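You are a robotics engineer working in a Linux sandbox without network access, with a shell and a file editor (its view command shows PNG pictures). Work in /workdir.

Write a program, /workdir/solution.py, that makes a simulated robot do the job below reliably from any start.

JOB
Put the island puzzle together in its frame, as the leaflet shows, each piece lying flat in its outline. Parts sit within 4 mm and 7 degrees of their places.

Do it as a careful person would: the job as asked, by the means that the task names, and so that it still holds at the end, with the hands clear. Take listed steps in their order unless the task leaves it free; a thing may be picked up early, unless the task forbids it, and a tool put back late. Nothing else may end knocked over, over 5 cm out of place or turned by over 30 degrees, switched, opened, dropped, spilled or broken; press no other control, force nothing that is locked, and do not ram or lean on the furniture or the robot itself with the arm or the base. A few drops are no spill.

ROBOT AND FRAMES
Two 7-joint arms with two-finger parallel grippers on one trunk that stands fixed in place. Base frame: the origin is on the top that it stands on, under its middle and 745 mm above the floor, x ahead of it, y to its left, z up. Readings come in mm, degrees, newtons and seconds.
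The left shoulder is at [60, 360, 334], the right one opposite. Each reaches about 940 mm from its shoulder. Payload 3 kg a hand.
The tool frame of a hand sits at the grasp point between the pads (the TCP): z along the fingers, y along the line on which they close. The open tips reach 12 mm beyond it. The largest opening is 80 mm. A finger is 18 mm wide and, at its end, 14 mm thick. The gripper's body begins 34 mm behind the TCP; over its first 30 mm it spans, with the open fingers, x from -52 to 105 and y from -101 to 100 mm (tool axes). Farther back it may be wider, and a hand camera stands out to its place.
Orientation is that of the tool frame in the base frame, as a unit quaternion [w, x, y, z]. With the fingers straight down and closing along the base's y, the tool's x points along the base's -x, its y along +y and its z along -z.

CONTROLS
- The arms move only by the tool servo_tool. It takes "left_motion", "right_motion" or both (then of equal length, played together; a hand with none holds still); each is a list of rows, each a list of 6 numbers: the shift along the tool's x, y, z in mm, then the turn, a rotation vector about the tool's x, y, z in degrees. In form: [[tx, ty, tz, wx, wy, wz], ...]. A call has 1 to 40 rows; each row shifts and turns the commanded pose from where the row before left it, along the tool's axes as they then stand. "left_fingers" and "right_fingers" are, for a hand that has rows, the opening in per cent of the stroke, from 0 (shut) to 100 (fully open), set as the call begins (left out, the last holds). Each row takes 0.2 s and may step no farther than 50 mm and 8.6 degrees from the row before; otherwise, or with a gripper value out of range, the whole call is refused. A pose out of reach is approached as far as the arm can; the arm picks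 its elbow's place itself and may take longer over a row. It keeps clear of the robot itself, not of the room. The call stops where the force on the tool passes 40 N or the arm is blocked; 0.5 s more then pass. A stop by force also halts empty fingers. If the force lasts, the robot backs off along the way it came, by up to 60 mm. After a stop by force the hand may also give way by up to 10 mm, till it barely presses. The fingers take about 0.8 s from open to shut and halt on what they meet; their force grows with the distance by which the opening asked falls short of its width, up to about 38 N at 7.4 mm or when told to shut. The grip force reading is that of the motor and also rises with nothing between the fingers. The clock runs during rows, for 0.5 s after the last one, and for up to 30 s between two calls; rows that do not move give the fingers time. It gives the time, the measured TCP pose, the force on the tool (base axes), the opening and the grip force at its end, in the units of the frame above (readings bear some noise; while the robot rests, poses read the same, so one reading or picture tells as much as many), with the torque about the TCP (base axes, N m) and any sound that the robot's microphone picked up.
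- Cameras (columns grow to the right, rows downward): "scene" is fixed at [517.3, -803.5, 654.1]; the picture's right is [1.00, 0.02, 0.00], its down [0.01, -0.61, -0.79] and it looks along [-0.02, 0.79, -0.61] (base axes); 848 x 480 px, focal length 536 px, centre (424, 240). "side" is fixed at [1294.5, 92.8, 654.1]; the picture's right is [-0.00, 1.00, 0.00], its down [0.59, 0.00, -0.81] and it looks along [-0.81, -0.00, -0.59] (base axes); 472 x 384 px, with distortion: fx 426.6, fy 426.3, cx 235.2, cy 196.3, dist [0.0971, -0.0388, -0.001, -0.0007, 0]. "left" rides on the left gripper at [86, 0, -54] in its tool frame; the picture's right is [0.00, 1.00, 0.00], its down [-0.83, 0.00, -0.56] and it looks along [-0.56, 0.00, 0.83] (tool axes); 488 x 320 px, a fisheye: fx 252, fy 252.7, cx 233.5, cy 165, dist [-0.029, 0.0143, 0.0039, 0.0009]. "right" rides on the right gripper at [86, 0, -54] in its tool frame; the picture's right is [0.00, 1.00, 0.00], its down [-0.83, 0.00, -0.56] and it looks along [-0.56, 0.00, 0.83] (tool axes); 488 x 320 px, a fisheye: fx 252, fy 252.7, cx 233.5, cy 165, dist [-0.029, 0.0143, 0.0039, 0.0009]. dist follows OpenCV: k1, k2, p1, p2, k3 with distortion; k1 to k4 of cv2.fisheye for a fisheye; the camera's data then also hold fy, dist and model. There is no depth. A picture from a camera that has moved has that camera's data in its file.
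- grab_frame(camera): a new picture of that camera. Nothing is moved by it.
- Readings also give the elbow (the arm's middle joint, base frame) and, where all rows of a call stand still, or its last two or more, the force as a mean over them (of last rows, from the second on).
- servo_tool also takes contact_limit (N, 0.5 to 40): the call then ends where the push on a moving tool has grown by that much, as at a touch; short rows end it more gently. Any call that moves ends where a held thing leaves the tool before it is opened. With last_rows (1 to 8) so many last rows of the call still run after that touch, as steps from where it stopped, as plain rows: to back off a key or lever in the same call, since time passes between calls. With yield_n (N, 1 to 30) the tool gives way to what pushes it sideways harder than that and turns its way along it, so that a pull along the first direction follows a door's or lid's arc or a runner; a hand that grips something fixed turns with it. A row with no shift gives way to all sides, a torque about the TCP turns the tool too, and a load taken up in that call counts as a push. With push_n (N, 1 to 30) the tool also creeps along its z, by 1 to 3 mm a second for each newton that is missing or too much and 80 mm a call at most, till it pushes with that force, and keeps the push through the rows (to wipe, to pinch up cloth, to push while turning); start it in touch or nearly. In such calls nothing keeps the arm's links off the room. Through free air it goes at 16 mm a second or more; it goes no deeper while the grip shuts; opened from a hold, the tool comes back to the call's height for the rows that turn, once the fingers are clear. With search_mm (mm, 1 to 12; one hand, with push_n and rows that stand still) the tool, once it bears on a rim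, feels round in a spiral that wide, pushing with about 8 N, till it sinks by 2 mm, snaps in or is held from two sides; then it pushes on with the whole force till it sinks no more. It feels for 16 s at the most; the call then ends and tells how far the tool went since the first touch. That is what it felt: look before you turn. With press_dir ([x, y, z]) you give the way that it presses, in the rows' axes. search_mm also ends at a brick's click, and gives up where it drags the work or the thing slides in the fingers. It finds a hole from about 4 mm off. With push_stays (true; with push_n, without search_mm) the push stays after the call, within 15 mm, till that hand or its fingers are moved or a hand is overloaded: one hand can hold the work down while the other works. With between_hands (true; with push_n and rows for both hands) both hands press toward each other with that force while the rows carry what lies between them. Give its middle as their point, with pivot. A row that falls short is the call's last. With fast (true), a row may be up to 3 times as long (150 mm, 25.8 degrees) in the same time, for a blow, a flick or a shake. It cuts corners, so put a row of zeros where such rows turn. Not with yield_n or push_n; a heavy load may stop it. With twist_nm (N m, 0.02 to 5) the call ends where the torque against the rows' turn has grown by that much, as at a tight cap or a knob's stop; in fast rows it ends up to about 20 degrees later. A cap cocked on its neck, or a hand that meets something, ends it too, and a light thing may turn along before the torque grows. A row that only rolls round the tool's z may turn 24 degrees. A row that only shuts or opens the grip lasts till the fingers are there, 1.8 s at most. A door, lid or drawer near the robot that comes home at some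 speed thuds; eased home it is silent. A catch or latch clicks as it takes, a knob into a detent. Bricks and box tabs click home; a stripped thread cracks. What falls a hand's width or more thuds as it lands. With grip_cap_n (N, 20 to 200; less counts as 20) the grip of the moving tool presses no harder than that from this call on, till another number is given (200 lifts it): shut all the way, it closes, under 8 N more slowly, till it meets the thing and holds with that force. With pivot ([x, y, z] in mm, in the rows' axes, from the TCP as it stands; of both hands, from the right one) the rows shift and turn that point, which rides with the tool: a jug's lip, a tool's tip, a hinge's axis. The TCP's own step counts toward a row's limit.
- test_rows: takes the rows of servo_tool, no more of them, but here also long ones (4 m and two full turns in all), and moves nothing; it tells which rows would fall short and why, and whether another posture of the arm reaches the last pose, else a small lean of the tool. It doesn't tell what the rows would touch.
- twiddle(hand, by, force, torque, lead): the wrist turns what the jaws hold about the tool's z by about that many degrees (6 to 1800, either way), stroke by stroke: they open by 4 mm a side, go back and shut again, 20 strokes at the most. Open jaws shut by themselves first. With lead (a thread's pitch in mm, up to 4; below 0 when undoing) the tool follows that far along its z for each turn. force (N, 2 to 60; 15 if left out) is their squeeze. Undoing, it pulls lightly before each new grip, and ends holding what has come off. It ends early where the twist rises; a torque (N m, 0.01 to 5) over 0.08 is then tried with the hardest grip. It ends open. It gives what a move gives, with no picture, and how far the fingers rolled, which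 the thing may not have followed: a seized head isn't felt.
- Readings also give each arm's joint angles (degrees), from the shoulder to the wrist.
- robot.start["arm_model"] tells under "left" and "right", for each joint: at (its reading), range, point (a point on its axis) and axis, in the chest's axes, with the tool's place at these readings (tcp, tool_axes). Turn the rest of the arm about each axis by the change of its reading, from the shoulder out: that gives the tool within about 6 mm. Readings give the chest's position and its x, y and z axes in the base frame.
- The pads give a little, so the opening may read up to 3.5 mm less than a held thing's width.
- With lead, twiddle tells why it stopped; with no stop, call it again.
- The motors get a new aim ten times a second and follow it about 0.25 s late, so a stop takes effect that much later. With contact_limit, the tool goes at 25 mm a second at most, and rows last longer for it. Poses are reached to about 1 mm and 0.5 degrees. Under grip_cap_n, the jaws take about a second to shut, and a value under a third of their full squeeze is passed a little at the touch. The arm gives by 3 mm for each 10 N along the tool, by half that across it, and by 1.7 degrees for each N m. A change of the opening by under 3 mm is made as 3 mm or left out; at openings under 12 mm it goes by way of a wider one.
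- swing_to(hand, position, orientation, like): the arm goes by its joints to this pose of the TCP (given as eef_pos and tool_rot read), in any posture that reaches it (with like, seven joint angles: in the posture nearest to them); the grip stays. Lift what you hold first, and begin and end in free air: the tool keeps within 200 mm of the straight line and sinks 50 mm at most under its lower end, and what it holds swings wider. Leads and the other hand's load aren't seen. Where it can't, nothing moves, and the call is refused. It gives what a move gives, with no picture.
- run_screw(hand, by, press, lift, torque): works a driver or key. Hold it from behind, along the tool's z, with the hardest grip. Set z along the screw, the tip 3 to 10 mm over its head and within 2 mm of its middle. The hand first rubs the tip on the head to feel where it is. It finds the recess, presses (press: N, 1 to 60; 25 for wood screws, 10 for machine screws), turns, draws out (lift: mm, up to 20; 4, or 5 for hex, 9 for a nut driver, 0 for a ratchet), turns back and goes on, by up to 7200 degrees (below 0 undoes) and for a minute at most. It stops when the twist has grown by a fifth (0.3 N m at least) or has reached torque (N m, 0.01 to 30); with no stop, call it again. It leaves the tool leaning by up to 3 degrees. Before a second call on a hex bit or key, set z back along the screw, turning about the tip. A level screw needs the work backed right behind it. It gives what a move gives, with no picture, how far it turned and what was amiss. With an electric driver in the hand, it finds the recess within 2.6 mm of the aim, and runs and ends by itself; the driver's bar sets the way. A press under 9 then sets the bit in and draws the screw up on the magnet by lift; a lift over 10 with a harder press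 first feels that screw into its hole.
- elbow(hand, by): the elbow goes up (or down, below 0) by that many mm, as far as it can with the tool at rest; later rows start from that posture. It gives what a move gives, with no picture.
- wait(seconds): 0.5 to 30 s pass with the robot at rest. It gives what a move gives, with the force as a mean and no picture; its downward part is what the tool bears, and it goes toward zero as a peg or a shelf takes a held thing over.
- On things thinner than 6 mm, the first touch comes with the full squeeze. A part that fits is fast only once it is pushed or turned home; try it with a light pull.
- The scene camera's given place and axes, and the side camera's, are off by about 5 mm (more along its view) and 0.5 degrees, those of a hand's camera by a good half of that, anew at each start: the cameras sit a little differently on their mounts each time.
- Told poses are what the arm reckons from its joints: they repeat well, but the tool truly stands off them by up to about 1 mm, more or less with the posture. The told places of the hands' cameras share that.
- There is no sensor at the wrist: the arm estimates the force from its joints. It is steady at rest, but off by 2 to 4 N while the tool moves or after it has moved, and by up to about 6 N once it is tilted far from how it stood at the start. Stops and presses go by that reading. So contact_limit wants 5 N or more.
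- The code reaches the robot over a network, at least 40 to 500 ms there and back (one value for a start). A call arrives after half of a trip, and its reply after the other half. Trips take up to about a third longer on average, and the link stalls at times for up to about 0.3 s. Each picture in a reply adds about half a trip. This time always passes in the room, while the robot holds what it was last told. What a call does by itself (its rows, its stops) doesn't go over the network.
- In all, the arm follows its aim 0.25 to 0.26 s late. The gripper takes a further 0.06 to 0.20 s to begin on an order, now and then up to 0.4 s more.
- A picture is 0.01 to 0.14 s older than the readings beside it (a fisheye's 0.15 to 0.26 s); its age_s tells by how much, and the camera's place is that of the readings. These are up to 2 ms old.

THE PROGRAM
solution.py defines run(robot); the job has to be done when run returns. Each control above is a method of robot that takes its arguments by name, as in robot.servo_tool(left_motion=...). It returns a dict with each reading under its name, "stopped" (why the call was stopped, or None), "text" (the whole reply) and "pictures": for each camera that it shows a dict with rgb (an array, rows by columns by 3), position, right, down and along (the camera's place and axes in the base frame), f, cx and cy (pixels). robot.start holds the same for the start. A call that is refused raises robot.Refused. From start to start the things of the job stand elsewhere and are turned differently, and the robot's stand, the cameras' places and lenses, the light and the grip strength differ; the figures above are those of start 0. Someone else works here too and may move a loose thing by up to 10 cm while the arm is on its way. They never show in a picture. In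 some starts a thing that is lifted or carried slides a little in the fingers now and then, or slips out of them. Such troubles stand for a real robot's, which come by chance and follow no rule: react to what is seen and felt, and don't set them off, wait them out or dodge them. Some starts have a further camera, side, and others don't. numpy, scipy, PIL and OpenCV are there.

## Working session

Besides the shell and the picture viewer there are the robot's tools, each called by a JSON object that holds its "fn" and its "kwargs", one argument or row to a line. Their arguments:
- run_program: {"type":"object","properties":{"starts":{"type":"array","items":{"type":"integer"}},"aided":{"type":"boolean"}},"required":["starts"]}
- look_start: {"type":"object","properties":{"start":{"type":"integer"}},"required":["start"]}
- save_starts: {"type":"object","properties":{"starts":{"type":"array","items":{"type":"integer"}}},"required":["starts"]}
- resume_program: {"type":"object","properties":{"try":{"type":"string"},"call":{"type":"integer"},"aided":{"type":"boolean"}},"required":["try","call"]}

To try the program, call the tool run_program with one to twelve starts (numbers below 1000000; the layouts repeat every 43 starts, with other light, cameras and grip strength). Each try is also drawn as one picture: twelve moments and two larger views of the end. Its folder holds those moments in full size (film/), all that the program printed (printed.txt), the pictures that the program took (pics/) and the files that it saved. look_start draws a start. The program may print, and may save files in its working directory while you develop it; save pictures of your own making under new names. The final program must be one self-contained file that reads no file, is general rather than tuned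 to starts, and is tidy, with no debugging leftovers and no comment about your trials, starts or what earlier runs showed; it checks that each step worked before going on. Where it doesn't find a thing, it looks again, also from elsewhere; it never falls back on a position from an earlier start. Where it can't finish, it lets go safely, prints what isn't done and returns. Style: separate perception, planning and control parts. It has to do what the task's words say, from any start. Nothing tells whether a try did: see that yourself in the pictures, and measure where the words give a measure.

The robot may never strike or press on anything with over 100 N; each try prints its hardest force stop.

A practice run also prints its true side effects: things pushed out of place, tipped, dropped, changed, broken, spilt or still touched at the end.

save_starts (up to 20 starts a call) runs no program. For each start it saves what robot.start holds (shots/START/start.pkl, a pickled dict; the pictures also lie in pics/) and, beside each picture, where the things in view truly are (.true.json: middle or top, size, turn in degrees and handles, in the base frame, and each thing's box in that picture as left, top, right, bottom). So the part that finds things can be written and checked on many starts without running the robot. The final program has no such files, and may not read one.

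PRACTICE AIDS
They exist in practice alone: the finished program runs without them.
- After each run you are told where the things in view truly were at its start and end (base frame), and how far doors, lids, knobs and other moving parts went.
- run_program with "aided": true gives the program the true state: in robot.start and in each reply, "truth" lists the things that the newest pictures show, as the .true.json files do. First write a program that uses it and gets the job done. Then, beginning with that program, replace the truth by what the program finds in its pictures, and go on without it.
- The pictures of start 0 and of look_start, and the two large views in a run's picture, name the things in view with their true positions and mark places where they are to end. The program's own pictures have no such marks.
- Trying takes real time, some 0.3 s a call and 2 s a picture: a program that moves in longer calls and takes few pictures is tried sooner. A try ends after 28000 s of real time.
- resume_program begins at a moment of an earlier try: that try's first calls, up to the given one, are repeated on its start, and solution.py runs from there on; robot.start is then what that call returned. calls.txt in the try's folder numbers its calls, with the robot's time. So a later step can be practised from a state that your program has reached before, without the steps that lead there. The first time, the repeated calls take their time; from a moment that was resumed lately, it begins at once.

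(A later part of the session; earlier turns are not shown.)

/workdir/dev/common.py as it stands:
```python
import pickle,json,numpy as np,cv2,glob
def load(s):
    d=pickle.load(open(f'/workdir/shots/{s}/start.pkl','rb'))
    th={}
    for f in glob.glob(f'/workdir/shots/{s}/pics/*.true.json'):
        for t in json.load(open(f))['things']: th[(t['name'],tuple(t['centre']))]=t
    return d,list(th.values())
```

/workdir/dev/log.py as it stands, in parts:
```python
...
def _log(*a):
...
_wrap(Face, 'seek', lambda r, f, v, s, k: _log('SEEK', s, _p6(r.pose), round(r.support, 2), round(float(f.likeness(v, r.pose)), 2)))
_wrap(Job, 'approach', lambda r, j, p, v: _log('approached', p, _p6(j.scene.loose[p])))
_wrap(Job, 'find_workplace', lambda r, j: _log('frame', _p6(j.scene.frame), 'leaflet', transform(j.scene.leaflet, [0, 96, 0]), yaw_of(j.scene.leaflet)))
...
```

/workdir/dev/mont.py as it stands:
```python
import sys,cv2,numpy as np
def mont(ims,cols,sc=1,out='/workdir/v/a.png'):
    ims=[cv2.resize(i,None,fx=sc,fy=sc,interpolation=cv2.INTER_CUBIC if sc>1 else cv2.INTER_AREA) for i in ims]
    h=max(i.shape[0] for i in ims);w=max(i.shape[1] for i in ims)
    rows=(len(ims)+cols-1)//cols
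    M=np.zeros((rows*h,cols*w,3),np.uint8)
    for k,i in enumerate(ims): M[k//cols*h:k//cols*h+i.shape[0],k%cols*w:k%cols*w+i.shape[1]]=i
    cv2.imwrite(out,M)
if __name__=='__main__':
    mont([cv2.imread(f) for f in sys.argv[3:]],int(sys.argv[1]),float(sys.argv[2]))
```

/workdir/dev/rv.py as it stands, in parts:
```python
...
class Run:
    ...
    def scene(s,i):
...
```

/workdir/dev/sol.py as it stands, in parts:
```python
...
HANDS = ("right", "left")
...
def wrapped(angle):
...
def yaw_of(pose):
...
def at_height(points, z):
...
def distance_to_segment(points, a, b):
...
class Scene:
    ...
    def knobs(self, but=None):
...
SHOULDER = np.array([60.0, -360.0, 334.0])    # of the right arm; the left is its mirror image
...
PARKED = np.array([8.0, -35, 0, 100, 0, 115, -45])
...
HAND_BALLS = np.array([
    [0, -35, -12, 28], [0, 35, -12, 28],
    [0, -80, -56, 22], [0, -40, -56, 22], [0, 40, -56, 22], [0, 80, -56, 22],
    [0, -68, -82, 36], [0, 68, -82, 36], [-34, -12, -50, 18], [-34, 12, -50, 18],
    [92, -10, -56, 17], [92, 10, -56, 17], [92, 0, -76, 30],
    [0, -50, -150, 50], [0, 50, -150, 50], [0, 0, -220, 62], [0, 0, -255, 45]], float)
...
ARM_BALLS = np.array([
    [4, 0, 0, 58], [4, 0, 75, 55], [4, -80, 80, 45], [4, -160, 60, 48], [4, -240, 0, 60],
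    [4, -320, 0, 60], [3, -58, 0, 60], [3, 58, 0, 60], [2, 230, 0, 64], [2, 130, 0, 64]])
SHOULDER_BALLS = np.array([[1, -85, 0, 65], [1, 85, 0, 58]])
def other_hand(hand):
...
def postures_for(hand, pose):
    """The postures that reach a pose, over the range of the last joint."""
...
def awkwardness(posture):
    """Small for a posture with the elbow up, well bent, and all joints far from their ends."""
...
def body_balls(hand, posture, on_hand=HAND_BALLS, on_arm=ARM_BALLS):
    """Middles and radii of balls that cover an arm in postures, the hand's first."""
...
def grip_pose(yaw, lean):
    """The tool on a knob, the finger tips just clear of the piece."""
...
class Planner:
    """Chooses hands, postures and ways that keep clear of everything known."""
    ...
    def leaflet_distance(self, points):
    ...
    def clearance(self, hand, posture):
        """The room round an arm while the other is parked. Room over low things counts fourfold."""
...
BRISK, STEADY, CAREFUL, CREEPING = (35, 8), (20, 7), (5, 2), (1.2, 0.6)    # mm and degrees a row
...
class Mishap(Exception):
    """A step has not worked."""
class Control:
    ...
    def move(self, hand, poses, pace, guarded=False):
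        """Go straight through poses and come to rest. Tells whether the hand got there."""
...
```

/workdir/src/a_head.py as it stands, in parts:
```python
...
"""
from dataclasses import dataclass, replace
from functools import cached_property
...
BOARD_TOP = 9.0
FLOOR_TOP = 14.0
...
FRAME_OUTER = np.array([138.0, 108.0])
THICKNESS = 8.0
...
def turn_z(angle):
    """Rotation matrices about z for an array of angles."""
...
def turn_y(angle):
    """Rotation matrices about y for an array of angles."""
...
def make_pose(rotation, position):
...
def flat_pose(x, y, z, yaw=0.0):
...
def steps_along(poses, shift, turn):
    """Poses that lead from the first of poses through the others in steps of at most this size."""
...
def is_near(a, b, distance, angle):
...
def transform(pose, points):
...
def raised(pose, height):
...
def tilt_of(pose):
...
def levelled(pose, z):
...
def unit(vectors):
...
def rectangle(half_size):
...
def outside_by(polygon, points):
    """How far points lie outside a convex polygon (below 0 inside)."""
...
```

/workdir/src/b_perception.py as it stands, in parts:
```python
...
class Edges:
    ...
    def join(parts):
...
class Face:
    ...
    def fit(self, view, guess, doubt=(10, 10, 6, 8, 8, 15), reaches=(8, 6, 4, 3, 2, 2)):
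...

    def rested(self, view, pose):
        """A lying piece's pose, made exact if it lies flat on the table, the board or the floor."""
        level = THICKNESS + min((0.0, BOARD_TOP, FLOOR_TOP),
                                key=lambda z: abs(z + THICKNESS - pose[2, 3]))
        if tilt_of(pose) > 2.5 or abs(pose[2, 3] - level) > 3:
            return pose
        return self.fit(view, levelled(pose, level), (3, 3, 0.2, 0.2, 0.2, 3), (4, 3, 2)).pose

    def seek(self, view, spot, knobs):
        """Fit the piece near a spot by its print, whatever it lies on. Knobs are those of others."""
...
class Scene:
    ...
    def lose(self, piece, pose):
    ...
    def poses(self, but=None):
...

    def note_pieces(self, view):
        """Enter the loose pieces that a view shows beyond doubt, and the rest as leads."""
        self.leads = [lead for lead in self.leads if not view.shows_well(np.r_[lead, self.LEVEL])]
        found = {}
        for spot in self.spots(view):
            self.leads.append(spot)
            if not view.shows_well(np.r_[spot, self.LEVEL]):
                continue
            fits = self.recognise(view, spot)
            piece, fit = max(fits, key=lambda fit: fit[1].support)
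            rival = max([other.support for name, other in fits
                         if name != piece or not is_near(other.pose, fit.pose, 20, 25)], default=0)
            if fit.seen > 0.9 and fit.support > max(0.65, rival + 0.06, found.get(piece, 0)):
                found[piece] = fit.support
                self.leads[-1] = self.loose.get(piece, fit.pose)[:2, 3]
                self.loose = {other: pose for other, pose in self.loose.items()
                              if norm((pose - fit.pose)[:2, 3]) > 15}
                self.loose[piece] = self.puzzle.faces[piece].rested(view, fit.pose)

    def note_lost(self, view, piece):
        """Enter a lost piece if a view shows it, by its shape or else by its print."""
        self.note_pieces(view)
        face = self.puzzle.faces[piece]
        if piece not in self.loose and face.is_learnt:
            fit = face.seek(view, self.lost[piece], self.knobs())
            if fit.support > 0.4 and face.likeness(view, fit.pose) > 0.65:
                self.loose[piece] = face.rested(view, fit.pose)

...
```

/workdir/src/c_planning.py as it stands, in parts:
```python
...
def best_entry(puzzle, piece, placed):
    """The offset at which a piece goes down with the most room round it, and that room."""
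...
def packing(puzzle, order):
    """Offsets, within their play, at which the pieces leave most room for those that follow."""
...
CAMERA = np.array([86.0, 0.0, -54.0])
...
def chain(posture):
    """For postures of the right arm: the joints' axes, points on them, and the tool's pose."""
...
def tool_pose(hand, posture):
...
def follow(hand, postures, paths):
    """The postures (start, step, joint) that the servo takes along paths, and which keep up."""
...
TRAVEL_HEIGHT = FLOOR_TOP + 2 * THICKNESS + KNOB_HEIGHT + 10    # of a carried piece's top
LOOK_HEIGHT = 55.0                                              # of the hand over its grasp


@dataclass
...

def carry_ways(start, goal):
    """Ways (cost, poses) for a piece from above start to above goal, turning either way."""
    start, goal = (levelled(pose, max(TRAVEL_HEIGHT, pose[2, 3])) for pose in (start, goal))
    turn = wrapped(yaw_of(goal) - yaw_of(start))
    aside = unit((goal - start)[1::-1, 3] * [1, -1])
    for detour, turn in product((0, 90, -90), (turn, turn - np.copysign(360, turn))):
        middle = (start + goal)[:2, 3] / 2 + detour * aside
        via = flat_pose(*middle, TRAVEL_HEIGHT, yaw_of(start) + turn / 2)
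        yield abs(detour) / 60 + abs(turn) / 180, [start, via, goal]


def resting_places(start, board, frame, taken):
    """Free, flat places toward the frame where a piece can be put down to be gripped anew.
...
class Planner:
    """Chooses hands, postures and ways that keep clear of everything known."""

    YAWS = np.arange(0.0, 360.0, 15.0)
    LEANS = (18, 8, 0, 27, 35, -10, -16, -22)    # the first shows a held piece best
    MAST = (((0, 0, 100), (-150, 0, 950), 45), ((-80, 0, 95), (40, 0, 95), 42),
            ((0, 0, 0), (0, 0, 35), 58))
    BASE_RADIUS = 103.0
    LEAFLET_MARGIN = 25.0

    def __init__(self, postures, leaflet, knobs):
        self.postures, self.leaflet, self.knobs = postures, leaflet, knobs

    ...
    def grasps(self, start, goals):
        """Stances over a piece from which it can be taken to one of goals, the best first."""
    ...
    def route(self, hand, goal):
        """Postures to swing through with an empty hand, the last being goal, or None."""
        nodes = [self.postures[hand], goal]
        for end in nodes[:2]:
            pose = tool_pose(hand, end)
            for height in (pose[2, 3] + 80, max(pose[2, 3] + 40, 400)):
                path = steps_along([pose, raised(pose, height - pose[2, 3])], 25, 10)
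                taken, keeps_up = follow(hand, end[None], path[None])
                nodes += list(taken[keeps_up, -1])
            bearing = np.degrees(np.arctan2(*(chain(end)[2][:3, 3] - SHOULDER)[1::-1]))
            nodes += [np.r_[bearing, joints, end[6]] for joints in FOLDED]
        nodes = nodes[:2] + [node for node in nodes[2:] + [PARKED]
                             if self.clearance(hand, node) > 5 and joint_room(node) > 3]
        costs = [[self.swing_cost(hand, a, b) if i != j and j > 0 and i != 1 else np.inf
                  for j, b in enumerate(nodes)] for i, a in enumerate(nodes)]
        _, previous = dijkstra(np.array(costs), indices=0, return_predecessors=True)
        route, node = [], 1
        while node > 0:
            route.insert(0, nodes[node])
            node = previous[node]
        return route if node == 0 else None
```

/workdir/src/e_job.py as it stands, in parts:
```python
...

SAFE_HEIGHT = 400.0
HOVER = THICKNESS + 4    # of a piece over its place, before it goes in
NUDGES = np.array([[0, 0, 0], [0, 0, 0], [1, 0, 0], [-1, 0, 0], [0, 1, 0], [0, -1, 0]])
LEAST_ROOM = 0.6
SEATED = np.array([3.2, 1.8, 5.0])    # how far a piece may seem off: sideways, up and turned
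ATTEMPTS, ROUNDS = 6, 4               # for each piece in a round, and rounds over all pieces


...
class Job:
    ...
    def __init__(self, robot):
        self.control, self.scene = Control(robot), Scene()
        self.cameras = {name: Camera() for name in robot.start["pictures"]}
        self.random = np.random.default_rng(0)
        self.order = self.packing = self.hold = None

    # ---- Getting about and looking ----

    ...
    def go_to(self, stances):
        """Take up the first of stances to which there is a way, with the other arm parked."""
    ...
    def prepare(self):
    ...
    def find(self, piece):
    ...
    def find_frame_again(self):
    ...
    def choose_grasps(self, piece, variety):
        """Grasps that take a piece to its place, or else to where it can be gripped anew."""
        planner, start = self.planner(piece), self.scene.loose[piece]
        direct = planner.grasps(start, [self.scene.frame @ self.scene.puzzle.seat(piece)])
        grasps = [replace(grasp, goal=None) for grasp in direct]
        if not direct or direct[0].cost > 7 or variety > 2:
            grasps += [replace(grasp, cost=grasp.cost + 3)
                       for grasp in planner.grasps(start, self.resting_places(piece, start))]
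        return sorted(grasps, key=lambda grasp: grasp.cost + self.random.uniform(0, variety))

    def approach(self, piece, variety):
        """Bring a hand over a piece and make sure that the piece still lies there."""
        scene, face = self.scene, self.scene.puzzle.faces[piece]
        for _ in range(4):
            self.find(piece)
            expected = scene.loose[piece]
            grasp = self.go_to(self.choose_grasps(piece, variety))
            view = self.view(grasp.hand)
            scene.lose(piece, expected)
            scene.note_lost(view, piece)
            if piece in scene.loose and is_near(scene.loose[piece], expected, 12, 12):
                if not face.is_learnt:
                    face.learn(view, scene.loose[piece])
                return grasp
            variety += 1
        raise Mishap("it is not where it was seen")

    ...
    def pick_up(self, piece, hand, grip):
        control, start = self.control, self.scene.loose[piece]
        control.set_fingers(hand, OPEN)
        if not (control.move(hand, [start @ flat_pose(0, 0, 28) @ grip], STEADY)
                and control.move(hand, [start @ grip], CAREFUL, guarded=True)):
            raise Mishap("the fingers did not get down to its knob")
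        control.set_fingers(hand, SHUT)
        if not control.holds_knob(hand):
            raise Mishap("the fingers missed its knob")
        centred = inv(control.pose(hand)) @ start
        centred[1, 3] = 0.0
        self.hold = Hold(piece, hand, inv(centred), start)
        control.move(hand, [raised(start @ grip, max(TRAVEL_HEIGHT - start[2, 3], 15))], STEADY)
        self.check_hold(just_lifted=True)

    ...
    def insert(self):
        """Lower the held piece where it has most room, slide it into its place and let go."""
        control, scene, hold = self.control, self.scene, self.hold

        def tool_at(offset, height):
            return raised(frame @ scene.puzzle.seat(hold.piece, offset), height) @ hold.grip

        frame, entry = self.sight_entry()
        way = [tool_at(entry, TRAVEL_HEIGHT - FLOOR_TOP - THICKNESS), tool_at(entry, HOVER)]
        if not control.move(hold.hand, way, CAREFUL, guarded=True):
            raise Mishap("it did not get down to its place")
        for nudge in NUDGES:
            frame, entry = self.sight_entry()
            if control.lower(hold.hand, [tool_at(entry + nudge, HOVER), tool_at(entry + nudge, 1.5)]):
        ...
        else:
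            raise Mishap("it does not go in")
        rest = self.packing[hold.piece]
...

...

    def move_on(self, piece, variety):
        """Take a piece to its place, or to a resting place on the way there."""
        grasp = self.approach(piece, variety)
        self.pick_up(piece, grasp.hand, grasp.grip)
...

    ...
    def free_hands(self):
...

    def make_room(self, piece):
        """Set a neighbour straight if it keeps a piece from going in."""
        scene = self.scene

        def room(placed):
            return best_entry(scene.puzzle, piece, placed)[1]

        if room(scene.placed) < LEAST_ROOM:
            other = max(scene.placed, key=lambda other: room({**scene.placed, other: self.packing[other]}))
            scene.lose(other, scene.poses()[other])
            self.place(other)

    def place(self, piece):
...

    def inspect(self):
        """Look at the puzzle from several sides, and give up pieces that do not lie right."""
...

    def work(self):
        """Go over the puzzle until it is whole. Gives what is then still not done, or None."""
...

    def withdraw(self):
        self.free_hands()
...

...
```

```bash
cd /workdir/dev; export OMP_NUM_THREADS=1 OPENBLAS_NUM_THREADS=1; cat > t19.py <<'E'
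from rv import *
R=Run(10,32);S=R.scene(60);st=S.loose[5];print(st)
pl=Planner({h:PARKED for h in HANDS},S.leaflet,S.knobs(but=5))
def parts(hand,q):
    m,r=body_balls(hand,q);sh=SHOULDER
    base=(distance_to_segment(m,sh*[1,1,0],sh)-r-103)
    base=base[:len(HAND_BALLS)] if hand=='right' else base
    o,s=body_balls(other_hand(hand),PARKED,on_arm=np.r_[ARM_BALLS,SHOULDER_BALLS]);g=(cdist(m,o)-s).min(1)-r-35
    low=(m[2:,2]-22-r[2:]);kn=cdist(m[2:],pl.knobs).min(1)-12-r[2:]
    return f'base {base.min():.0f}({base.argmin()}) oth {g.min():.0f}({g.argmin()}) low {low.min():.0f} kn {kn.min():.0f} leaf {(pl.leaflet_distance(m)-r).min():.0f}'
for hand in HANDS:
  for lean in (-34,-28,-22,-16,-10,0,27,35,42,48):
    best=[]
    for yaw in np.arange(0,360,5.):
        pose=st@grip_pose(yaw,lean);Q=postures_for(hand,pose)
        if not len(Q): continue
        c=pl.clearance(hand,Q);i=(c-awkwardness(Q)).argmax();best.append((c[i],yaw,Q[i]))
    if best:
        c,yaw,q=max(best,key=lambda b:b[0]);print(hand,lean,sum(b[0]>0 for b in best),round(c),round(wrapped(yaw+yaw_of(st))),q.round(),round(awkwardness(q),1),parts(hand,q))
E
python t19.py
```

```text
[[  -0.52    0.84   -0.14  213.46]
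 [  -0.84   -0.53   -0.13 -379.16]
 [  -0.18    0.05    0.98   12.45]
 [   0.      0.      0.      1.  ]]
right -34 2 9 -172 [-23.  33.  21. 149. 158. -28.  10.] 3.6 base 23(8) oth 519(26) low 2 kn 8 leaf 295
right -28 14 20 168 [ -11.   29.  -13.  152. -155.  -24.  -38.] 3.1 base 20(9) oth 505(26) low 8 kn 47 leaf 312
right -22 17 14 168 [ -14.   25.  -14.  157. -147.  -19.  -50.] 2.4 base 14(9) oth 506(26) low 18 kn 52 leaf 310
right -16 14 8 168 [ -30.   21.   -1.  161. -150.  -11.  -50.] 2.4 base 8(9) oth 515(26) low 28 kn 57 leaf 308
right -10 3 2 168 [ -50.   19.   15.  165. -154.   -4.  -50.] 3.0 base 2(9) oth 524(26) low 28 kn 62 leaf 306
right 27 0 -11 43 [  18.   23.    1.  160.  149.  -14. -173.] 2.3 base -11(12) oth 417(24) low 29 kn 51 leaf 292
right 35 0 -5 48 [  25.   28.   -1.  156.  150.  -20. -173.] 2.4 base -5(5) oth 395(24) low 22 kn 44 leaf 273
right 42 1 0 48 [  25.   34.    0.  151.  151.  -27. -173.] 3.1 base 0(1) oth 391(24) low 16 kn 38 leaf 259
right 48 15 4 -17 [-13.  12.  -1. 168.  13.  43. -14.] 1.5 base 4(10) oth 499(24) low 2 kn 33 leaf 322
left -34 2 9 -172 [ 50.  85.  56.  47. -35.  74. -89.] 2.7 base 13(18) oth 43(19) low 2 kn 8 leaf 9
left -28 5 8 -152 [ 39.  83.  62.  66. -54.  60. -59.] 2.0 base 9(1) oth 33(18) low 17 kn 2 leaf 13
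left -22 0 -2 -147 [ 41.  81.  61.  67. -59.  61. -50.] 1.9 base -2(7) oth 21(18) low 28 kn 12 leaf 16
left -16 0 -18 -142 [ 42.  83.  65.  65. -68.  67. -41.] 2.3 base -18(14) oth 10(18) low 38 kn 23 leaf 12
left -10 0 -36 -152 [ 44.  94.  81.  58. -87.  83. -50.] 3.8 base -36(18) oth -2(18) low 37 kn 34 leaf -19
left 0 0 -72 -32 [ 53.  85.  64.  52. -76.  82.  70.] 2.8 base -72(18) oth -23(16) low 24 kn 64 leaf 9
left 27 0 -19 33 [ 55.  65.  30.  72. -15.  46. 112.] 2.0 base -19(18) oth 5(19) low 28 kn 52 leaf 53
left 35 0 -8 43 [ 53.  61.  28.  81.  -4.  32. 112.] 1.8 base -8(18) oth 12(19) low 22 kn 43 leaf 60
left 42 1 0 48 [ 49.  62.  32.  86.   1.  23. 109.] 1.6 base 0(0) oth 21(18) low 16 kn 38 leaf 59
left 48 9 3 43 [46. 65. 37. 84.  7. 27. 97.] 0.7 base 3(10) oth 36(18) low 10 kn 33 leaf 52
```

```bash
cd /workdir && for s in 8 10 30; do echo == $s; grep -A32 "lean -2[0-9]" runs/010_start$s/log.txt | grep -v "swing\|known" | awk '!/framefit/ || ++n%2==0' | cut -c1-150 | head -25; done
```

```text
== 8
[  568.3 v89] goto left cost 12.4 of 38 lean -22 
[  568.3 v90]   rec 3 [ 189. -311.    8.   42.    0.] 0.83 0.52
[  568.3 v90] approached 3 [ 189.06 -310.7     7.91   42.04    0.04]
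[  572.3 v90]   move left [ 190.5  -310.38   53.4 ] err [0.1  0.08 0.7 ] 0.24 F [0.4, 0.6, -1.0] [-0.21, 0.17, 0.21] 40.0   
[  574.7 v90]   move left [ 190.52 -310.39   25.4 ] err [-0.12 -0.31  0.7 ] 0.24 F [0.5, -0.5, -0.3] [-0.11, 0.14, 0.23] 40.0 g  
[  576.4 v90]   fingers left 0 12.8 24.2 [0.5, -0.6, -0.1]
[  578.1 v90]   move left [ 190.52 -310.39   76.9 ] err [-0.12  0.29  0.6 ] 0.24 F [1.0, -1.4, 0.1] [-0.13, 0.35, 0.08] 12.8   
[  578.1 v91]   held  [-0.51  0.1   0.43 -0.29 -0.26  0.12] intool [ -5.06   0.16 -17.22] 0.77 0.63
[  584.2 v91]   move left [465.69   7.03  77.25] err [-0.19  0.17  0.95] 0.34 F [1.8, 0.3, 2.9] [-0.12, 0.15, 0.26] 12.8   
[  584.2 v92]   held  [-0.  0.  0. -0.  0. -0.] intool [ -5.06   0.16 -17.22] 0.77 0.63
[  584.2 v92]   framefit [-0.11 -0.36  0.58 -0.2   0.06  0.07] 0.76 0.43
[  584.2 v92] entry 3 [-0.26  0.03  0.  ] 1.1636830501520359
[  587.0 v92]   move left [465.64   6.58  52.42] err [ 0.16 -0.08  0.98] 0.08 F [0.8, 0.6, 1.6] [-0.3, 0.11, 0.21] 12.8 g  
[  587.0 v93]   held  [-0. -0.  0. -0.  0. -0.] intool [ -5.06   0.16 -17.22] 0.67 0.63
[  587.0 v93]   framefit [ 0.04  0.2   0.46 -0.23  0.04 -0.03] 0.65 0.44
[  587.0 v93] entry 3 [-0.26  0.03  0.  ] 1.1636830501520359
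[  590.5 v93]   move left [465.33   6.7   41.78] err [-0.73  0.1   1.42] 0.05 F [0.8, 0.7, 0.8] [-0.17, 0.06, 0.14] 12.8 g  
[  590.5 v94]   held  [ 0. -0. -0.  0.  0. -0.] intool [ -5.06   0.16 -17.22] 0.65 0.63
[  592.4 v94]   move left [464.     6.52  41.28] err [-0.4  -0.02  0.82] 0.05 F [0.3, 1.5, 1.6] [-0.21, -0.12, 0.18] 12.8 g  
[  594.0 v94]   move left [464.01   6.51  39.98] err [-0.51 -0.01  1.22] 0.05 F [0.4, 0.6, 0.8] [-0.1, -0.04, 0.21] 12.8 g  
[  597.5 v94]   move left [464.01   6.51 115.  ] err [-0.81  0.09  1.3 ] 0.05 F [0.1, -1.8, 1.2] [0.15, -0.16, -0.12] 26.8   
[  599.6 v95]   framefit [ 0.14 -0.3   0.37 -0.23  0.04 -0.06] 0.83 0.55
[  599.6 v95]   seat 3 [-1.2   0.73 -0.15] want [-1.5  0.9] 0.9 1.0
[  606.7 v95] goto left cost 1.7 of 192 lean 18 
[  606.7 v96]   rec 6 [694. 344.  17. -27.   1.] 0.91 0.51
== 10
[  343.5 v51] goto left cost 10.7 of 315 lean -22 
[  343.5 v52]   rec 12 [ 90. -69.   7. -44.   1.] 0.69 0.5
[  343.5 v52] approached 12 [ 90.   -69.52   7.67 -44.53   0.21]
[  347.6 v52]   move left [ 90.94 -70.47  53.18] err [ 0.06 -0.03  0.22] 0.14 F [0.6, 0.3, -0.2] [0.16, -0.03, 0.15] 39.5   
[  350.0 v52]   move left [ 91.02 -70.53  25.18] err [0.18 0.23 0.32] 0.14 F [0.9, 1.2, 1.7] [-0.09, -0.06, 0.15] 39.5 g  
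[  351.9 v52]   fingers left 0 12.5 39.2 [0.9, 1.3, 1.9]
[  353.7 v52]   move left [ 91.02 -70.53  76.9 ] err [-0.12  0.53  0.1 ] 0.14 F [1.3, 0.8, -0.4] [0.13, -0.04, -0.11] 12.5   
[  353.7 v53]   held  [-1.29 -0.15  0.14 -0.21 -1.4   0.49] intool [ -4.09   0.15 -17.42] 0.73 0.65
[  360.7 v53]   move left [578.82 102.09  77.01] err [ 0.18  0.91 -0.11] 0.12 F [1.3, 0.4, -0.6] [-0.12, 0.08, 0.18] 12.5   
[  360.7 v54]   held SLID [ 2.64 -0.41  0.07  0.03 -0.28  0.47] intool [ -6.49   0.54 -16.3 ] 0.65 0.67
[  360.7 v54]   framefit [ 0.35 -0.21 -0.18  0.01 -0.13  0.09] 0.7 0.53
[  360.7 v54] entry 12 [-2.5   2.38  0.  ] 3.0
[  364.0 v54]   move left [573.52 100.63  51.58] err [-0.32  0.37  0.22] 0.23 F [-0.4, -0.7, 0.6] [0.18, -0.08, 0.29] 12.5 g  
[  364.0 v55]   held  [ 0.  0. -0. -0.  0. -0.] intool [ -6.49   0.54 -16.3 ] 0.59 0.67
[  364.0 v55]   framefit [-0.53 -0.52 -0.21 -0.04 -0.21  0.28] 0.52 0.48
[  364.0 v55] entry 12 [-2.5   2.38  0.  ] 3.0
[  367.5 v55]   move left [573.   100.39  41.18] err [-0.3   0.51 -0.08] 0.21 F [0.8, 0.1, 1.2] [0.29, -0.02, 0.11] 12.5 g  
[  367.5 v56]   held  [-0.  0. -0.  0.  0.  0.] intool [ -6.49   0.54 -16.3 ] 0.74 0.67
[  370.3 v56]   move left [577.99  99.62  40.7 ] err [ 0.41  0.68 -0.4 ] 0.21 F [0.0, -0.3, -0.3] [0.16, 0.01, 0.14] 12.2 g  
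[  371.9 v56]   move left [577.99  99.62  39.4 ] err [0.41 0.68 0.4 ] 0.34 F [0.3, -0.6, 2.1] [0.11, 0.01, 0.14] 12.5 g  
[  375.8 v56]   move left [577.99  99.62 115.  ] err [ 0.41  1.48 -0.7 ] 0.3 F [0.2, -0.1, 0.6] [0.09, -0.04, -0.02] 27.4   
[  377.8 v57]   framefit [ 0.5   0.7  -0.24  0.09 -0.05 -0.51] 0.68 1.0
[  377.8 v57]   seat 12 [-0.57 -1.48 -0.46] want [ 0.5 -1.5] 0.58 1.0
[  384.7 v57] goto left cost 3.0 of 277 lean 18 
[  384.7 v58]   rec 10 [805. 322.  17. -79.   1.] 0.83 0.42
== 30
[  154.4 v22] goto left cost 11.6 of 127 lean -22 
[  154.4 v23]   rec 2 [ 215. -361.    7.  -38.    0.] 0.89 0.54
[  154.4 v23] approached 2 [ 215.04 -360.91    7.64  -37.95    0.19]
[  158.0 v23]   move left [ 216.29 -360.31   53.14] err [ 0.41 -0.39 -0.04] 0.4 F [0.3, 0.5, 1.4] [-0.13, 0.1, -0.27] 40.0   
[  160.4 v23]   move left [ 216.38 -360.33   25.14] err [-0.08 -0.57  0.26] 0.4 F [1.3, -1.1, 1.4] [0.12, 0.21, -0.32] 40.0 g  
[  162.1 v23]   fingers left 0 12.8 20.6 [1.1, -1.1, 1.6]
[  163.9 v23]   move left [ 216.38 -360.33   76.9 ] err [-0.68 -0.47  0.6 ] 0.19 F [1.8, -0.3, 0.8] [0.04, 0.04, -0.36] 12.8   
[  163.9 v24]   held  [ 0.18 -0.94  0.22 -0.07 -0.16  0.43] intool [ -4.87   0.62 -17.06] 0.74 0.65
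[  169.5 v24]   move left [446.02 -41.01  77.03] err [ 0.18 -0.69 -0.03] 0.29 F [0.9, -0.3, 0.2] [0.15, -0.13, -0.17] 12.8   
[  169.5 v25]   held  [-0. -0.  0.  0.  0. -0.] intool [ -4.87   0.62 -17.06] 0.73 0.65
[  169.5 v25]   framefit [-0.3  -0.08  0.39 -0.03 -0.1  -0.07] 0.84 0.41
[  169.5 v25] entry 2 [ 2.5  -2.14  0.  ] 3.0
[  172.3 v25]   move left [449.01 -40.95  51.88] err [-0.31 -0.55  0.32] 0.1 F [1.4, -0.1, 1.0] [0.22, 0.0, -0.16] 12.8 g  
[  172.3 v26]   held  [-0. -0.  0.  0.  0.  0.] intool [ -4.87   0.62 -17.06] 0.7 0.65
[  172.3 v26]   framefit [ 0.23 -0.04  0.48 -0.02 -0.08  0.06] 0.79 0.38
[  172.3 v26] entry 2 [ 2.5  -1.85  0.  ] 3.0
[  175.6 v26]   move left [448.92 -40.54  41.49] err [ 0.18 -0.76  0.11] 0.16 F [0.6, 0.6, 1.2] [0.13, -0.14, -0.21] 12.8 g  
[  175.6 v27]   held  [-0.  0. -0. -0.  0. -0.] intool [ -4.87   0.62 -17.06] 0.67 0.65
[  178.0 v27]   move left [445.74 -41.59  40.99] err [-0.34 -0.81  0.51] 0.16 F [2.9, 2.1, 1.0] [0.1, -0.15, -0.06] 12.8 g  
[  179.5 v27]   move left [445.74 -41.59  39.69] err [-0.44 -0.71  0.61] 0.17 F [1.6, 0.8, 1.1] [0.01, 0.06, -0.12] 12.8 g  
[  183.0 v27]   move left [445.74 -41.59 115.  ] err [-0.24 -0.61 -0.2 ] 0.17 F [1.7, -0.2, -0.2] [0.06, -0.03, -0.25] 26.9   
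[  184.9 v28]   framefit [-0.63  0.25  0.03 -0.05 -0.03 -0.16] 0.79 0.51
[  184.9 v28]   seat 2 [-0.31  0.4  -0.19] want [-0.5  -0.13] 0.73 1.0
[  191.0 v28] goto left cost 1.0 of 277 lean 18 
[  191.0 v29]   rec 1 [662. 297.  17.  47.   1.] 0.84 0.68
```

```bash
cd /workdir && python - <<'E'
def sub(p,*pairs):
    s=open(p).read()
    for a,b in pairs:
        assert s.count(a)==1,(p,a,s.count(a))
        s=s.replace(a,b)
    open(p,'w').write(s)
import inspect
open('dev/sub.py','w').write('''def sub(p,*pairs):
    p='/workdir/'+p;s=open(p).read()
    for a,b in pairs:
        assert s.count(a)==1,(p,a,s.count(a))
        s=s.replace(a,b)
    open(p,'w').write(s)
''')
sub('src/c_planning.py',
("LEANS = (18, 8, 0, 27, 35, -10, -16, -22)","LEANS = (18, 8, 0, 27, 35, 42, -10, -16, -22, -28)"),
("""            pose = tool_pose(hand, end)
            for height in (pose[2, 3] + 80, max(pose[2, 3] + 40, 400)):
                path = steps_along([pose, raised(pose, height - pose[2, 3])], 25, 10)
                taken, keeps_up = follow(hand, end[None], path[None])
                nodes += list(taken[keeps_up, -1])
            bearing = np.degrees(np.arctan2(*(chain(end)[2][:3, 3] - SHOULDER)[1::-1]))
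""","""            pose = chain(end)[2]
            outward = unit((pose[:3, 3] - SHOULDER)[:2])
            for out, up in ((0, 80), (0, max(40, SAFE_HEIGHT - pose[2, 3])), (160, 80)):
                path = steps_along([pose, flat_pose(*out * outward, up) @ pose], 25, 10)
                taken, keeps_up = follow("right", end[None], path[None])
                nodes += list(taken[keeps_up, -1])
            bearing = np.degrees(np.arctan2(*outward[::-1]))
"""),
("""LOOK_HEIGHT = 55.0                                              # of the hand over its grasp
""","""LOOK_HEIGHT = 55.0                                              # of the hand over its grasp
SAFE_HEIGHT = 400.0                                             # of the hand, over all things
"""),
)
sub('src/b_perception.py',
('''    def rested(self, view, pose):
        """A lying piece's pose, made exact if it lies flat on the table, the board or the floor."""
        level = THICKNESS + min((0.0, BOARD_TOP, FLOOR_TOP),
                                key=lambda z: abs(z + THICKNESS - pose[2, 3]))
        if tilt_of(pose) > 2.5 or abs(pose[2, 3] - level) > 3:
            return pose
        return self.fit(view, levelled(pose, level), (3, 3, 0.2, 0.2, 0.2, 3), (4, 3, 2)).pose

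''',''),
('''    def note_pieces(self, view):
''','''    def enter(self, view, piece, pose):
        """Enter a loose piece, more exactly if it lies flat on the floor, the board or the table."""
        levels = THICKNESS + np.array([BOARD_TOP, 0.0])
        if outside_by(rectangle(FRAME_OUTER), (inv(self.frame) @ pose)[:3, 3]) < 0:
            levels = THICKNESS + np.array([FLOOR_TOP])
        elif outside_by(self.board, pose[:3, 3]) < -30:
            levels = levels[:1]
        heights = pose[2, 3] - levels
        if heights.max() < 1 or (tilt_of(pose) < 2.5 and abs(heights).min() < 3):
            pose = levelled(pose, levels[abs(heights).argmin()])
            pose = self.puzzle.faces[piece].fit(view, pose, (3, 3, 0.2, 0.2, 0.2, 3), (6, 4, 3, 2)).pose
        self.loose[piece] = pose

    def note_pieces(self, view):
'''),
("self.loose[piece] = self.puzzle.faces[piece].rested(view, fit.pose)","self.enter(view, piece, fit.pose)"),
("self.loose[piece] = face.rested(view, fit.pose)","self.enter(view, piece, fit.pose)"),
)
s=open('src/e_job.py').read()
a=s.index("    def make_room(self, piece):");b=s.index("    def inspect(self):")
s=s[:a]+'''    def make_room(self, piece):
        """Have a neighbour set anew if it keeps a piece from going in."""
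        scene = self.scene
        rooms = {other: best_entry(scene.puzzle, piece, {**scene.placed, other: self.packing[other]})[1]
                 for other in scene.placed}
        if rooms and max(rooms.values()) > best_entry(scene.puzzle, piece, scene.placed)[1] + 0.3:
            other = max(rooms, key=rooms.get)
            scene.lose(other, scene.poses()[other])

'''+s[b:]
a=s.index("    def work(self):");b=s.index("    def withdraw(self):")
s=s[:a]+'''    def pieces_due(self):
        """The pieces still to be placed, in their order. One that keeps failing has to wait."""
        due = [piece for piece in self.order
               if piece not in self.scene.placed and self.attempts[piece] < ATTEMPTS]
        return sorted(due, key=lambda piece: self.attempts[piece] // ATTEMPTS_IN_A_ROW)

    def assemble(self):
        while True:
            if not self.pieces_due():
                self.inspect()
            if not self.pieces_due():
                return
            piece = self.pieces_due()[0]
            self.attempts[piece] += 1
            try:
                self.move_on(piece)
            except Mishap as mishap:
                print(f"Piece {piece}: {mishap}.")
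                self.free_hands()
                self.find_frame_again()
                if isinstance(mishap, Jam) and piece in self.scene.loose:
                    self.inspect()
                    self.make_room(piece)

    def work(self):
        """Do the job. Gives what is then still not done, or None."""
        for _ in range(ATTEMPTS_IN_A_ROW):
            try:
                if self.order is None:
                    self.prepare()
                self.assemble()
            except Mishap as mishap:
                undone = f"the puzzle is not finished or not checked, as {mishap}"
                continue
            missing = len(self.order) - len(self.scene.placed)
            return f"{missing} of {len(self.order)} pieces are not in their outlines" if missing else None
        return undone

'''+s[b:]
open('src/e_job.py','w').write(s)
sub('src/e_job.py',
("SAFE_HEIGHT = 400.0\n",""),
("LEAST_ROOM = 0.6\n",""),
("ATTEMPTS, ROUNDS = 6, 4               # for each piece in a round, and rounds over all pieces\n",
'''ATTEMPTS, ATTEMPTS_IN_A_ROW = 15, 5


class Jam(Mishap):
    """Something keeps a piece from its place."""
'''),
("        self.order = self.packing = self.hold = None\n","        self.order = self.packing = self.hold = None\n        self.attempts = Counter()\n"),
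("""        grasps = [replace(grasp, goal=None) for grasp in direct]
        if not direct or direct[0].cost > 7 or variety > 2:
""","""        grasps = [replace(grasp, goal=None, cost=grasp.cost + 4 * sees_edge_on(grasp.grip))
                  for grasp in direct]
        if variety > 2 or all(grasp.cost > 7 for grasp in grasps):
"""),
("""    def approach(self, piece, variety):
""","""    def approach(self, piece):
"""),
("""        for _ in range(4):
            self.find(piece)
            expected = scene.loose[piece]
            grasp = self.go_to(self.choose_grasps(piece, variety))
""","""        for look in range(4):
            self.find(piece)
            expected = scene.loose[piece]
            grasp = self.go_to(self.choose_grasps(piece, self.attempts[piece] - 1 + look))
"""),
("            variety += 1\n",""),
("def move_on(self, piece, variety):","def move_on(self, piece):"),
("self.approach(piece, variety)","self.approach(piece)"),
("""        if not (control.move(hand, [start @ flat_pose(0, 0, 28) @ grip], STEADY)
                and control.move(hand, [start @ grip], CAREFUL, guarded=True)):
            raise Mishap("the fingers did not get down to its knob")
""","""        arrived = (control.move(hand, [start @ flat_pose(0, 0, 28) @ grip], STEADY)
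                   and control.move(hand, [start @ grip], CAREFUL, guarded=True))
        if not arrived and is_near(control.pose(hand), start @ grip, 4, 2):
            start = control.pose(hand) @ inv(grip) @ flat_pose(0, 0, 2)    # the tips are on the piece
            arrived = control.move(hand, [start @ grip], CAREFUL)
        if not arrived:
            raise Mishap("the fingers did not get down to its knob")
"""),
('raise Mishap("it did not get down to its place")','raise Jam("it did not get down to its place")'),
('raise Mishap("it does not go in")','raise Jam("it does not go in")'),
)
sub('src/c_planning.py',('''def carry_ways(start, goal):''','''def sees_edge_on(grip):
    """Whether the hand's camera is too low over a held piece to measure it well."""
    return transform(grip, CAMERA)[2] < 50


def carry_ways(start, goal):'''))
sub('src/a_head.py',("from dataclasses","from collections import Counter\nfrom dataclasses"))
sub('dev/log.py',("lambda r, j, p, v: _log('approached'","lambda r, j, p: _log('approached'"))
E
sh dev/build.sh log
cd dev; export OMP_NUM_THREADS=1 OPENBLAS_NUM_THREADS=1; cat > t20.py <<'E'
from rv import *
from multiprocessing import Pool
R=Run(10,32);S=R.scene(60);st0=S.loose[5]
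def plan(a):
    r,b,tilt=a
    d=turn_z(b)[:,0];pos=SHOULDER*[1,1,0]+r*d+[0,0,8+abs(tilt)*.4]
    st=make_pose(turn_z(b)@turn_y(-tilt)@turn_z(77.),pos)
    kn=S.knobs(but=5);kn=kn[norm(kn-pos,axis=1)>85]
    pl=Planner({h:PARKED for h in HANDS},S.leaflet,kn)
    taken=[(S.puzzle.faces[k].shape,x) for k,x in S.poses(but=5).items()]
    G=pl.grasps(st,resting_places(st,S.board,S.frame,taken))
    for i,g in enumerate(G[:12]):
        Rt=pl.route(g.hand,g.posture)
        if Rt: return f'{g.hand[0]}{np.degrees(np.arcsin(g.grip[2,0])):+03.0f}/{g.cost:2.0f}/{len(Rt)}'
    return f'{"-- "+str(len(G)):9s}'
if __name__=='__main__':
  with Pool(2) as pool:
    for tilt in (0,12):
        print('tilt',tilt)
        for r in (135,145,155,170,190):
            print(r,'  '.join(pool.map(plan,[(r,b,tilt) for b in (-45,-30,-15,0,20,45,70,90)])))
E
time python t20.py
```

```text
tilt 0
135 -- 0       -- 0       -- 0       l-22/14/1  l-22/13/1  l-22/12/1  l-22/12/1  -- 0     
145 -- 0       -- 5       -- 6       l-16/13/1  l-22/11/1  l-16/10/1  l-22/11/1  -- 2     
155 r+42/17/2  l+42/11/1  l+35/10/1  l+42/10/1  l+35/ 9/1  l-16/ 9/1  l-22/10/1  l+35/11/1
170 r+42/12/1  r+42/12/1  l+35/ 9/1  l+35/ 9/1  l+35/ 8/1  l-16/ 8/1  l+18/ 9/1  l+27/10/1
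190 r+35/10/1  r+35/ 9/1  l+35/ 7/1  l+35/ 7/1  l+27/ 6/1  l-16/ 5/1  l+18/ 7/1  l+18/ 9/2
tilt 12
135 -- 0       -- 0       -- 0       -- 0       -- 0       -- 0       -- 0       -- 0     
145 -- 0       -- 0       -- 0       -- 0       -- 0       -- 0       -- 0       -- 0     
155 -- 0       -- 0       -- 0       l-28/15/1  l-28/14/1  l-28/12/1  -- 0       -- 0     
170 -- 0       -- 0       l-28/16/1  l-28/13/1  l-22/11/1  l-22/11/1  l-28/12/1  -- 0     
190 r+42/18/2  l+42/15/1  l+42/10/1  l+42/10/1  l+42/ 9/1  l+42/ 8/1  l+27/10/1  l+35/11/1
real	1m18.899s
user	2m29.879s
sys	0m0.441s
```

```bash
cd /workdir/dev; export OMP_NUM_THREADS=1 OPENBLAS_NUM_THREADS=1; python - <<'E'
from truthp import *
LAY=pickle.load(open('lay.pkl','rb'))
im=np.full((900,1500,3),255,np.uint8)
def px(p,k): return (int(375+750*k+p[1]*.6),int(120+p[0]*.6))
cols=[tuple(int(c) for c in np.random.default_rng(i).integers(0,220,3)) for i in range(13)]
D=[]
for s,(F,L,P) in LAY.items():
    k=int(abs(yaw_of(F)-45)>10)
    d,th=load(s);B=[x for x in th if 'board' in x['name']]
    if B:
        B=B[0];c=transform(flat_pose(*B['centre'],B['yaw']),at_height(rectangle(np.array(B['size'][:2])/2),0));cv2.polylines(im,[np.array([px(q,k) for q in c])],True,(200,200,255),1)
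    for p,x in P.items():
        cv2.circle(im,px(x[:2,3],k),3,cols[p],-1)
        r=min(norm(x[:2,3]-[60,y]) for y in(-360,360));D.append((round(r),s,p,x[:3,3].round()))
        l=(inv(F)@x)[:2,3];cv2.circle(im,(int(750+l[0]*.5),int(780-l[1]*.5)),2,cols[p],-1)
for k in(0,1):
    for y in(-360,360): cv2.circle(im,px((60,y),k),42,0,1);cv2.circle(im,px((60,y),k),int(135*.6),(0,160,0),1)
    cv2.circle(im,px((0,0),k),30,0,1)
    cv2.circle(im,px((60,360),k),int(860*.6),(0,160,0),1)
cv2.imwrite('../v/a.png',im)
for d in sorted(D,key=lambda d:d[0])[:14]: print(d)
E
cd ..; for f in runs/009_*/log.txt runs/010_*/log.txt; do echo $f $(awk '/goto/{g++} /approached/{printf "%d ", g; g=0} /seat/{g=0}' $f); done
```

```text
(140, 8, 3, array([ 190., -310.,    8.]))
(155, 30, 1, array([ 215., -360.,    8.]))
(155, 32, 5, array([ 213., -380.,   12.]))
(157, 0, 1, array([ 188., -270.,   17.]))
(168, 16, 5, array([ 187., -249.,   17.]))
(169, 19, 5, array([ 227., -338.,   11.]))
(176, 24, 5, array([ 231., -320.,   14.]))
(176, 27, 12, array([ 153., -210.,   17.]))
(186, 27, 5, array([ 222., -450.,    8.]))
(194, 0, 12, array([ 118., -174.,   17.]))
(194, 2, 1, array([ 221., -252.,   12.]))
(194, 32, 12, array([ 118., -174.,   17.]))
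(201, 13, 3, array([ 239., -269.,   17.]))
(203, 6, 3, array([ 254., -298.,   17.]))
runs/009_start0/log.txt 16 1 1 1 1 1 1 1 1 1 1 1 1
runs/009_start2/log.txt 15 1 1 1 1 1 1 1 1 1 1 7 1
runs/009_start5/log.txt 15 1 1 1 1 1 1 1 1 1 1 1 1
runs/010_start10/log.txt 15 1 1 1 1 1 1 1 1 1 1 1 1
runs/010_start2/log.txt 15 3 1 1 1 1 1 1 1 1 1 1 2 2 2 2 2 1 1
runs/010_start27/log.txt 19 1 1 1 1 1 1 1 1 1 1 1 1
runs/010_start30/log.txt 16 1 1 1 1 1 1 1 1 1 1 1 3
runs/010_start32/log.txt 16 2 1 1 1 1 1 1 7 1 1 1
runs/010_start8/log.txt 15 1 1 1 1 1 1 1 1 1 2 1 1 1
```

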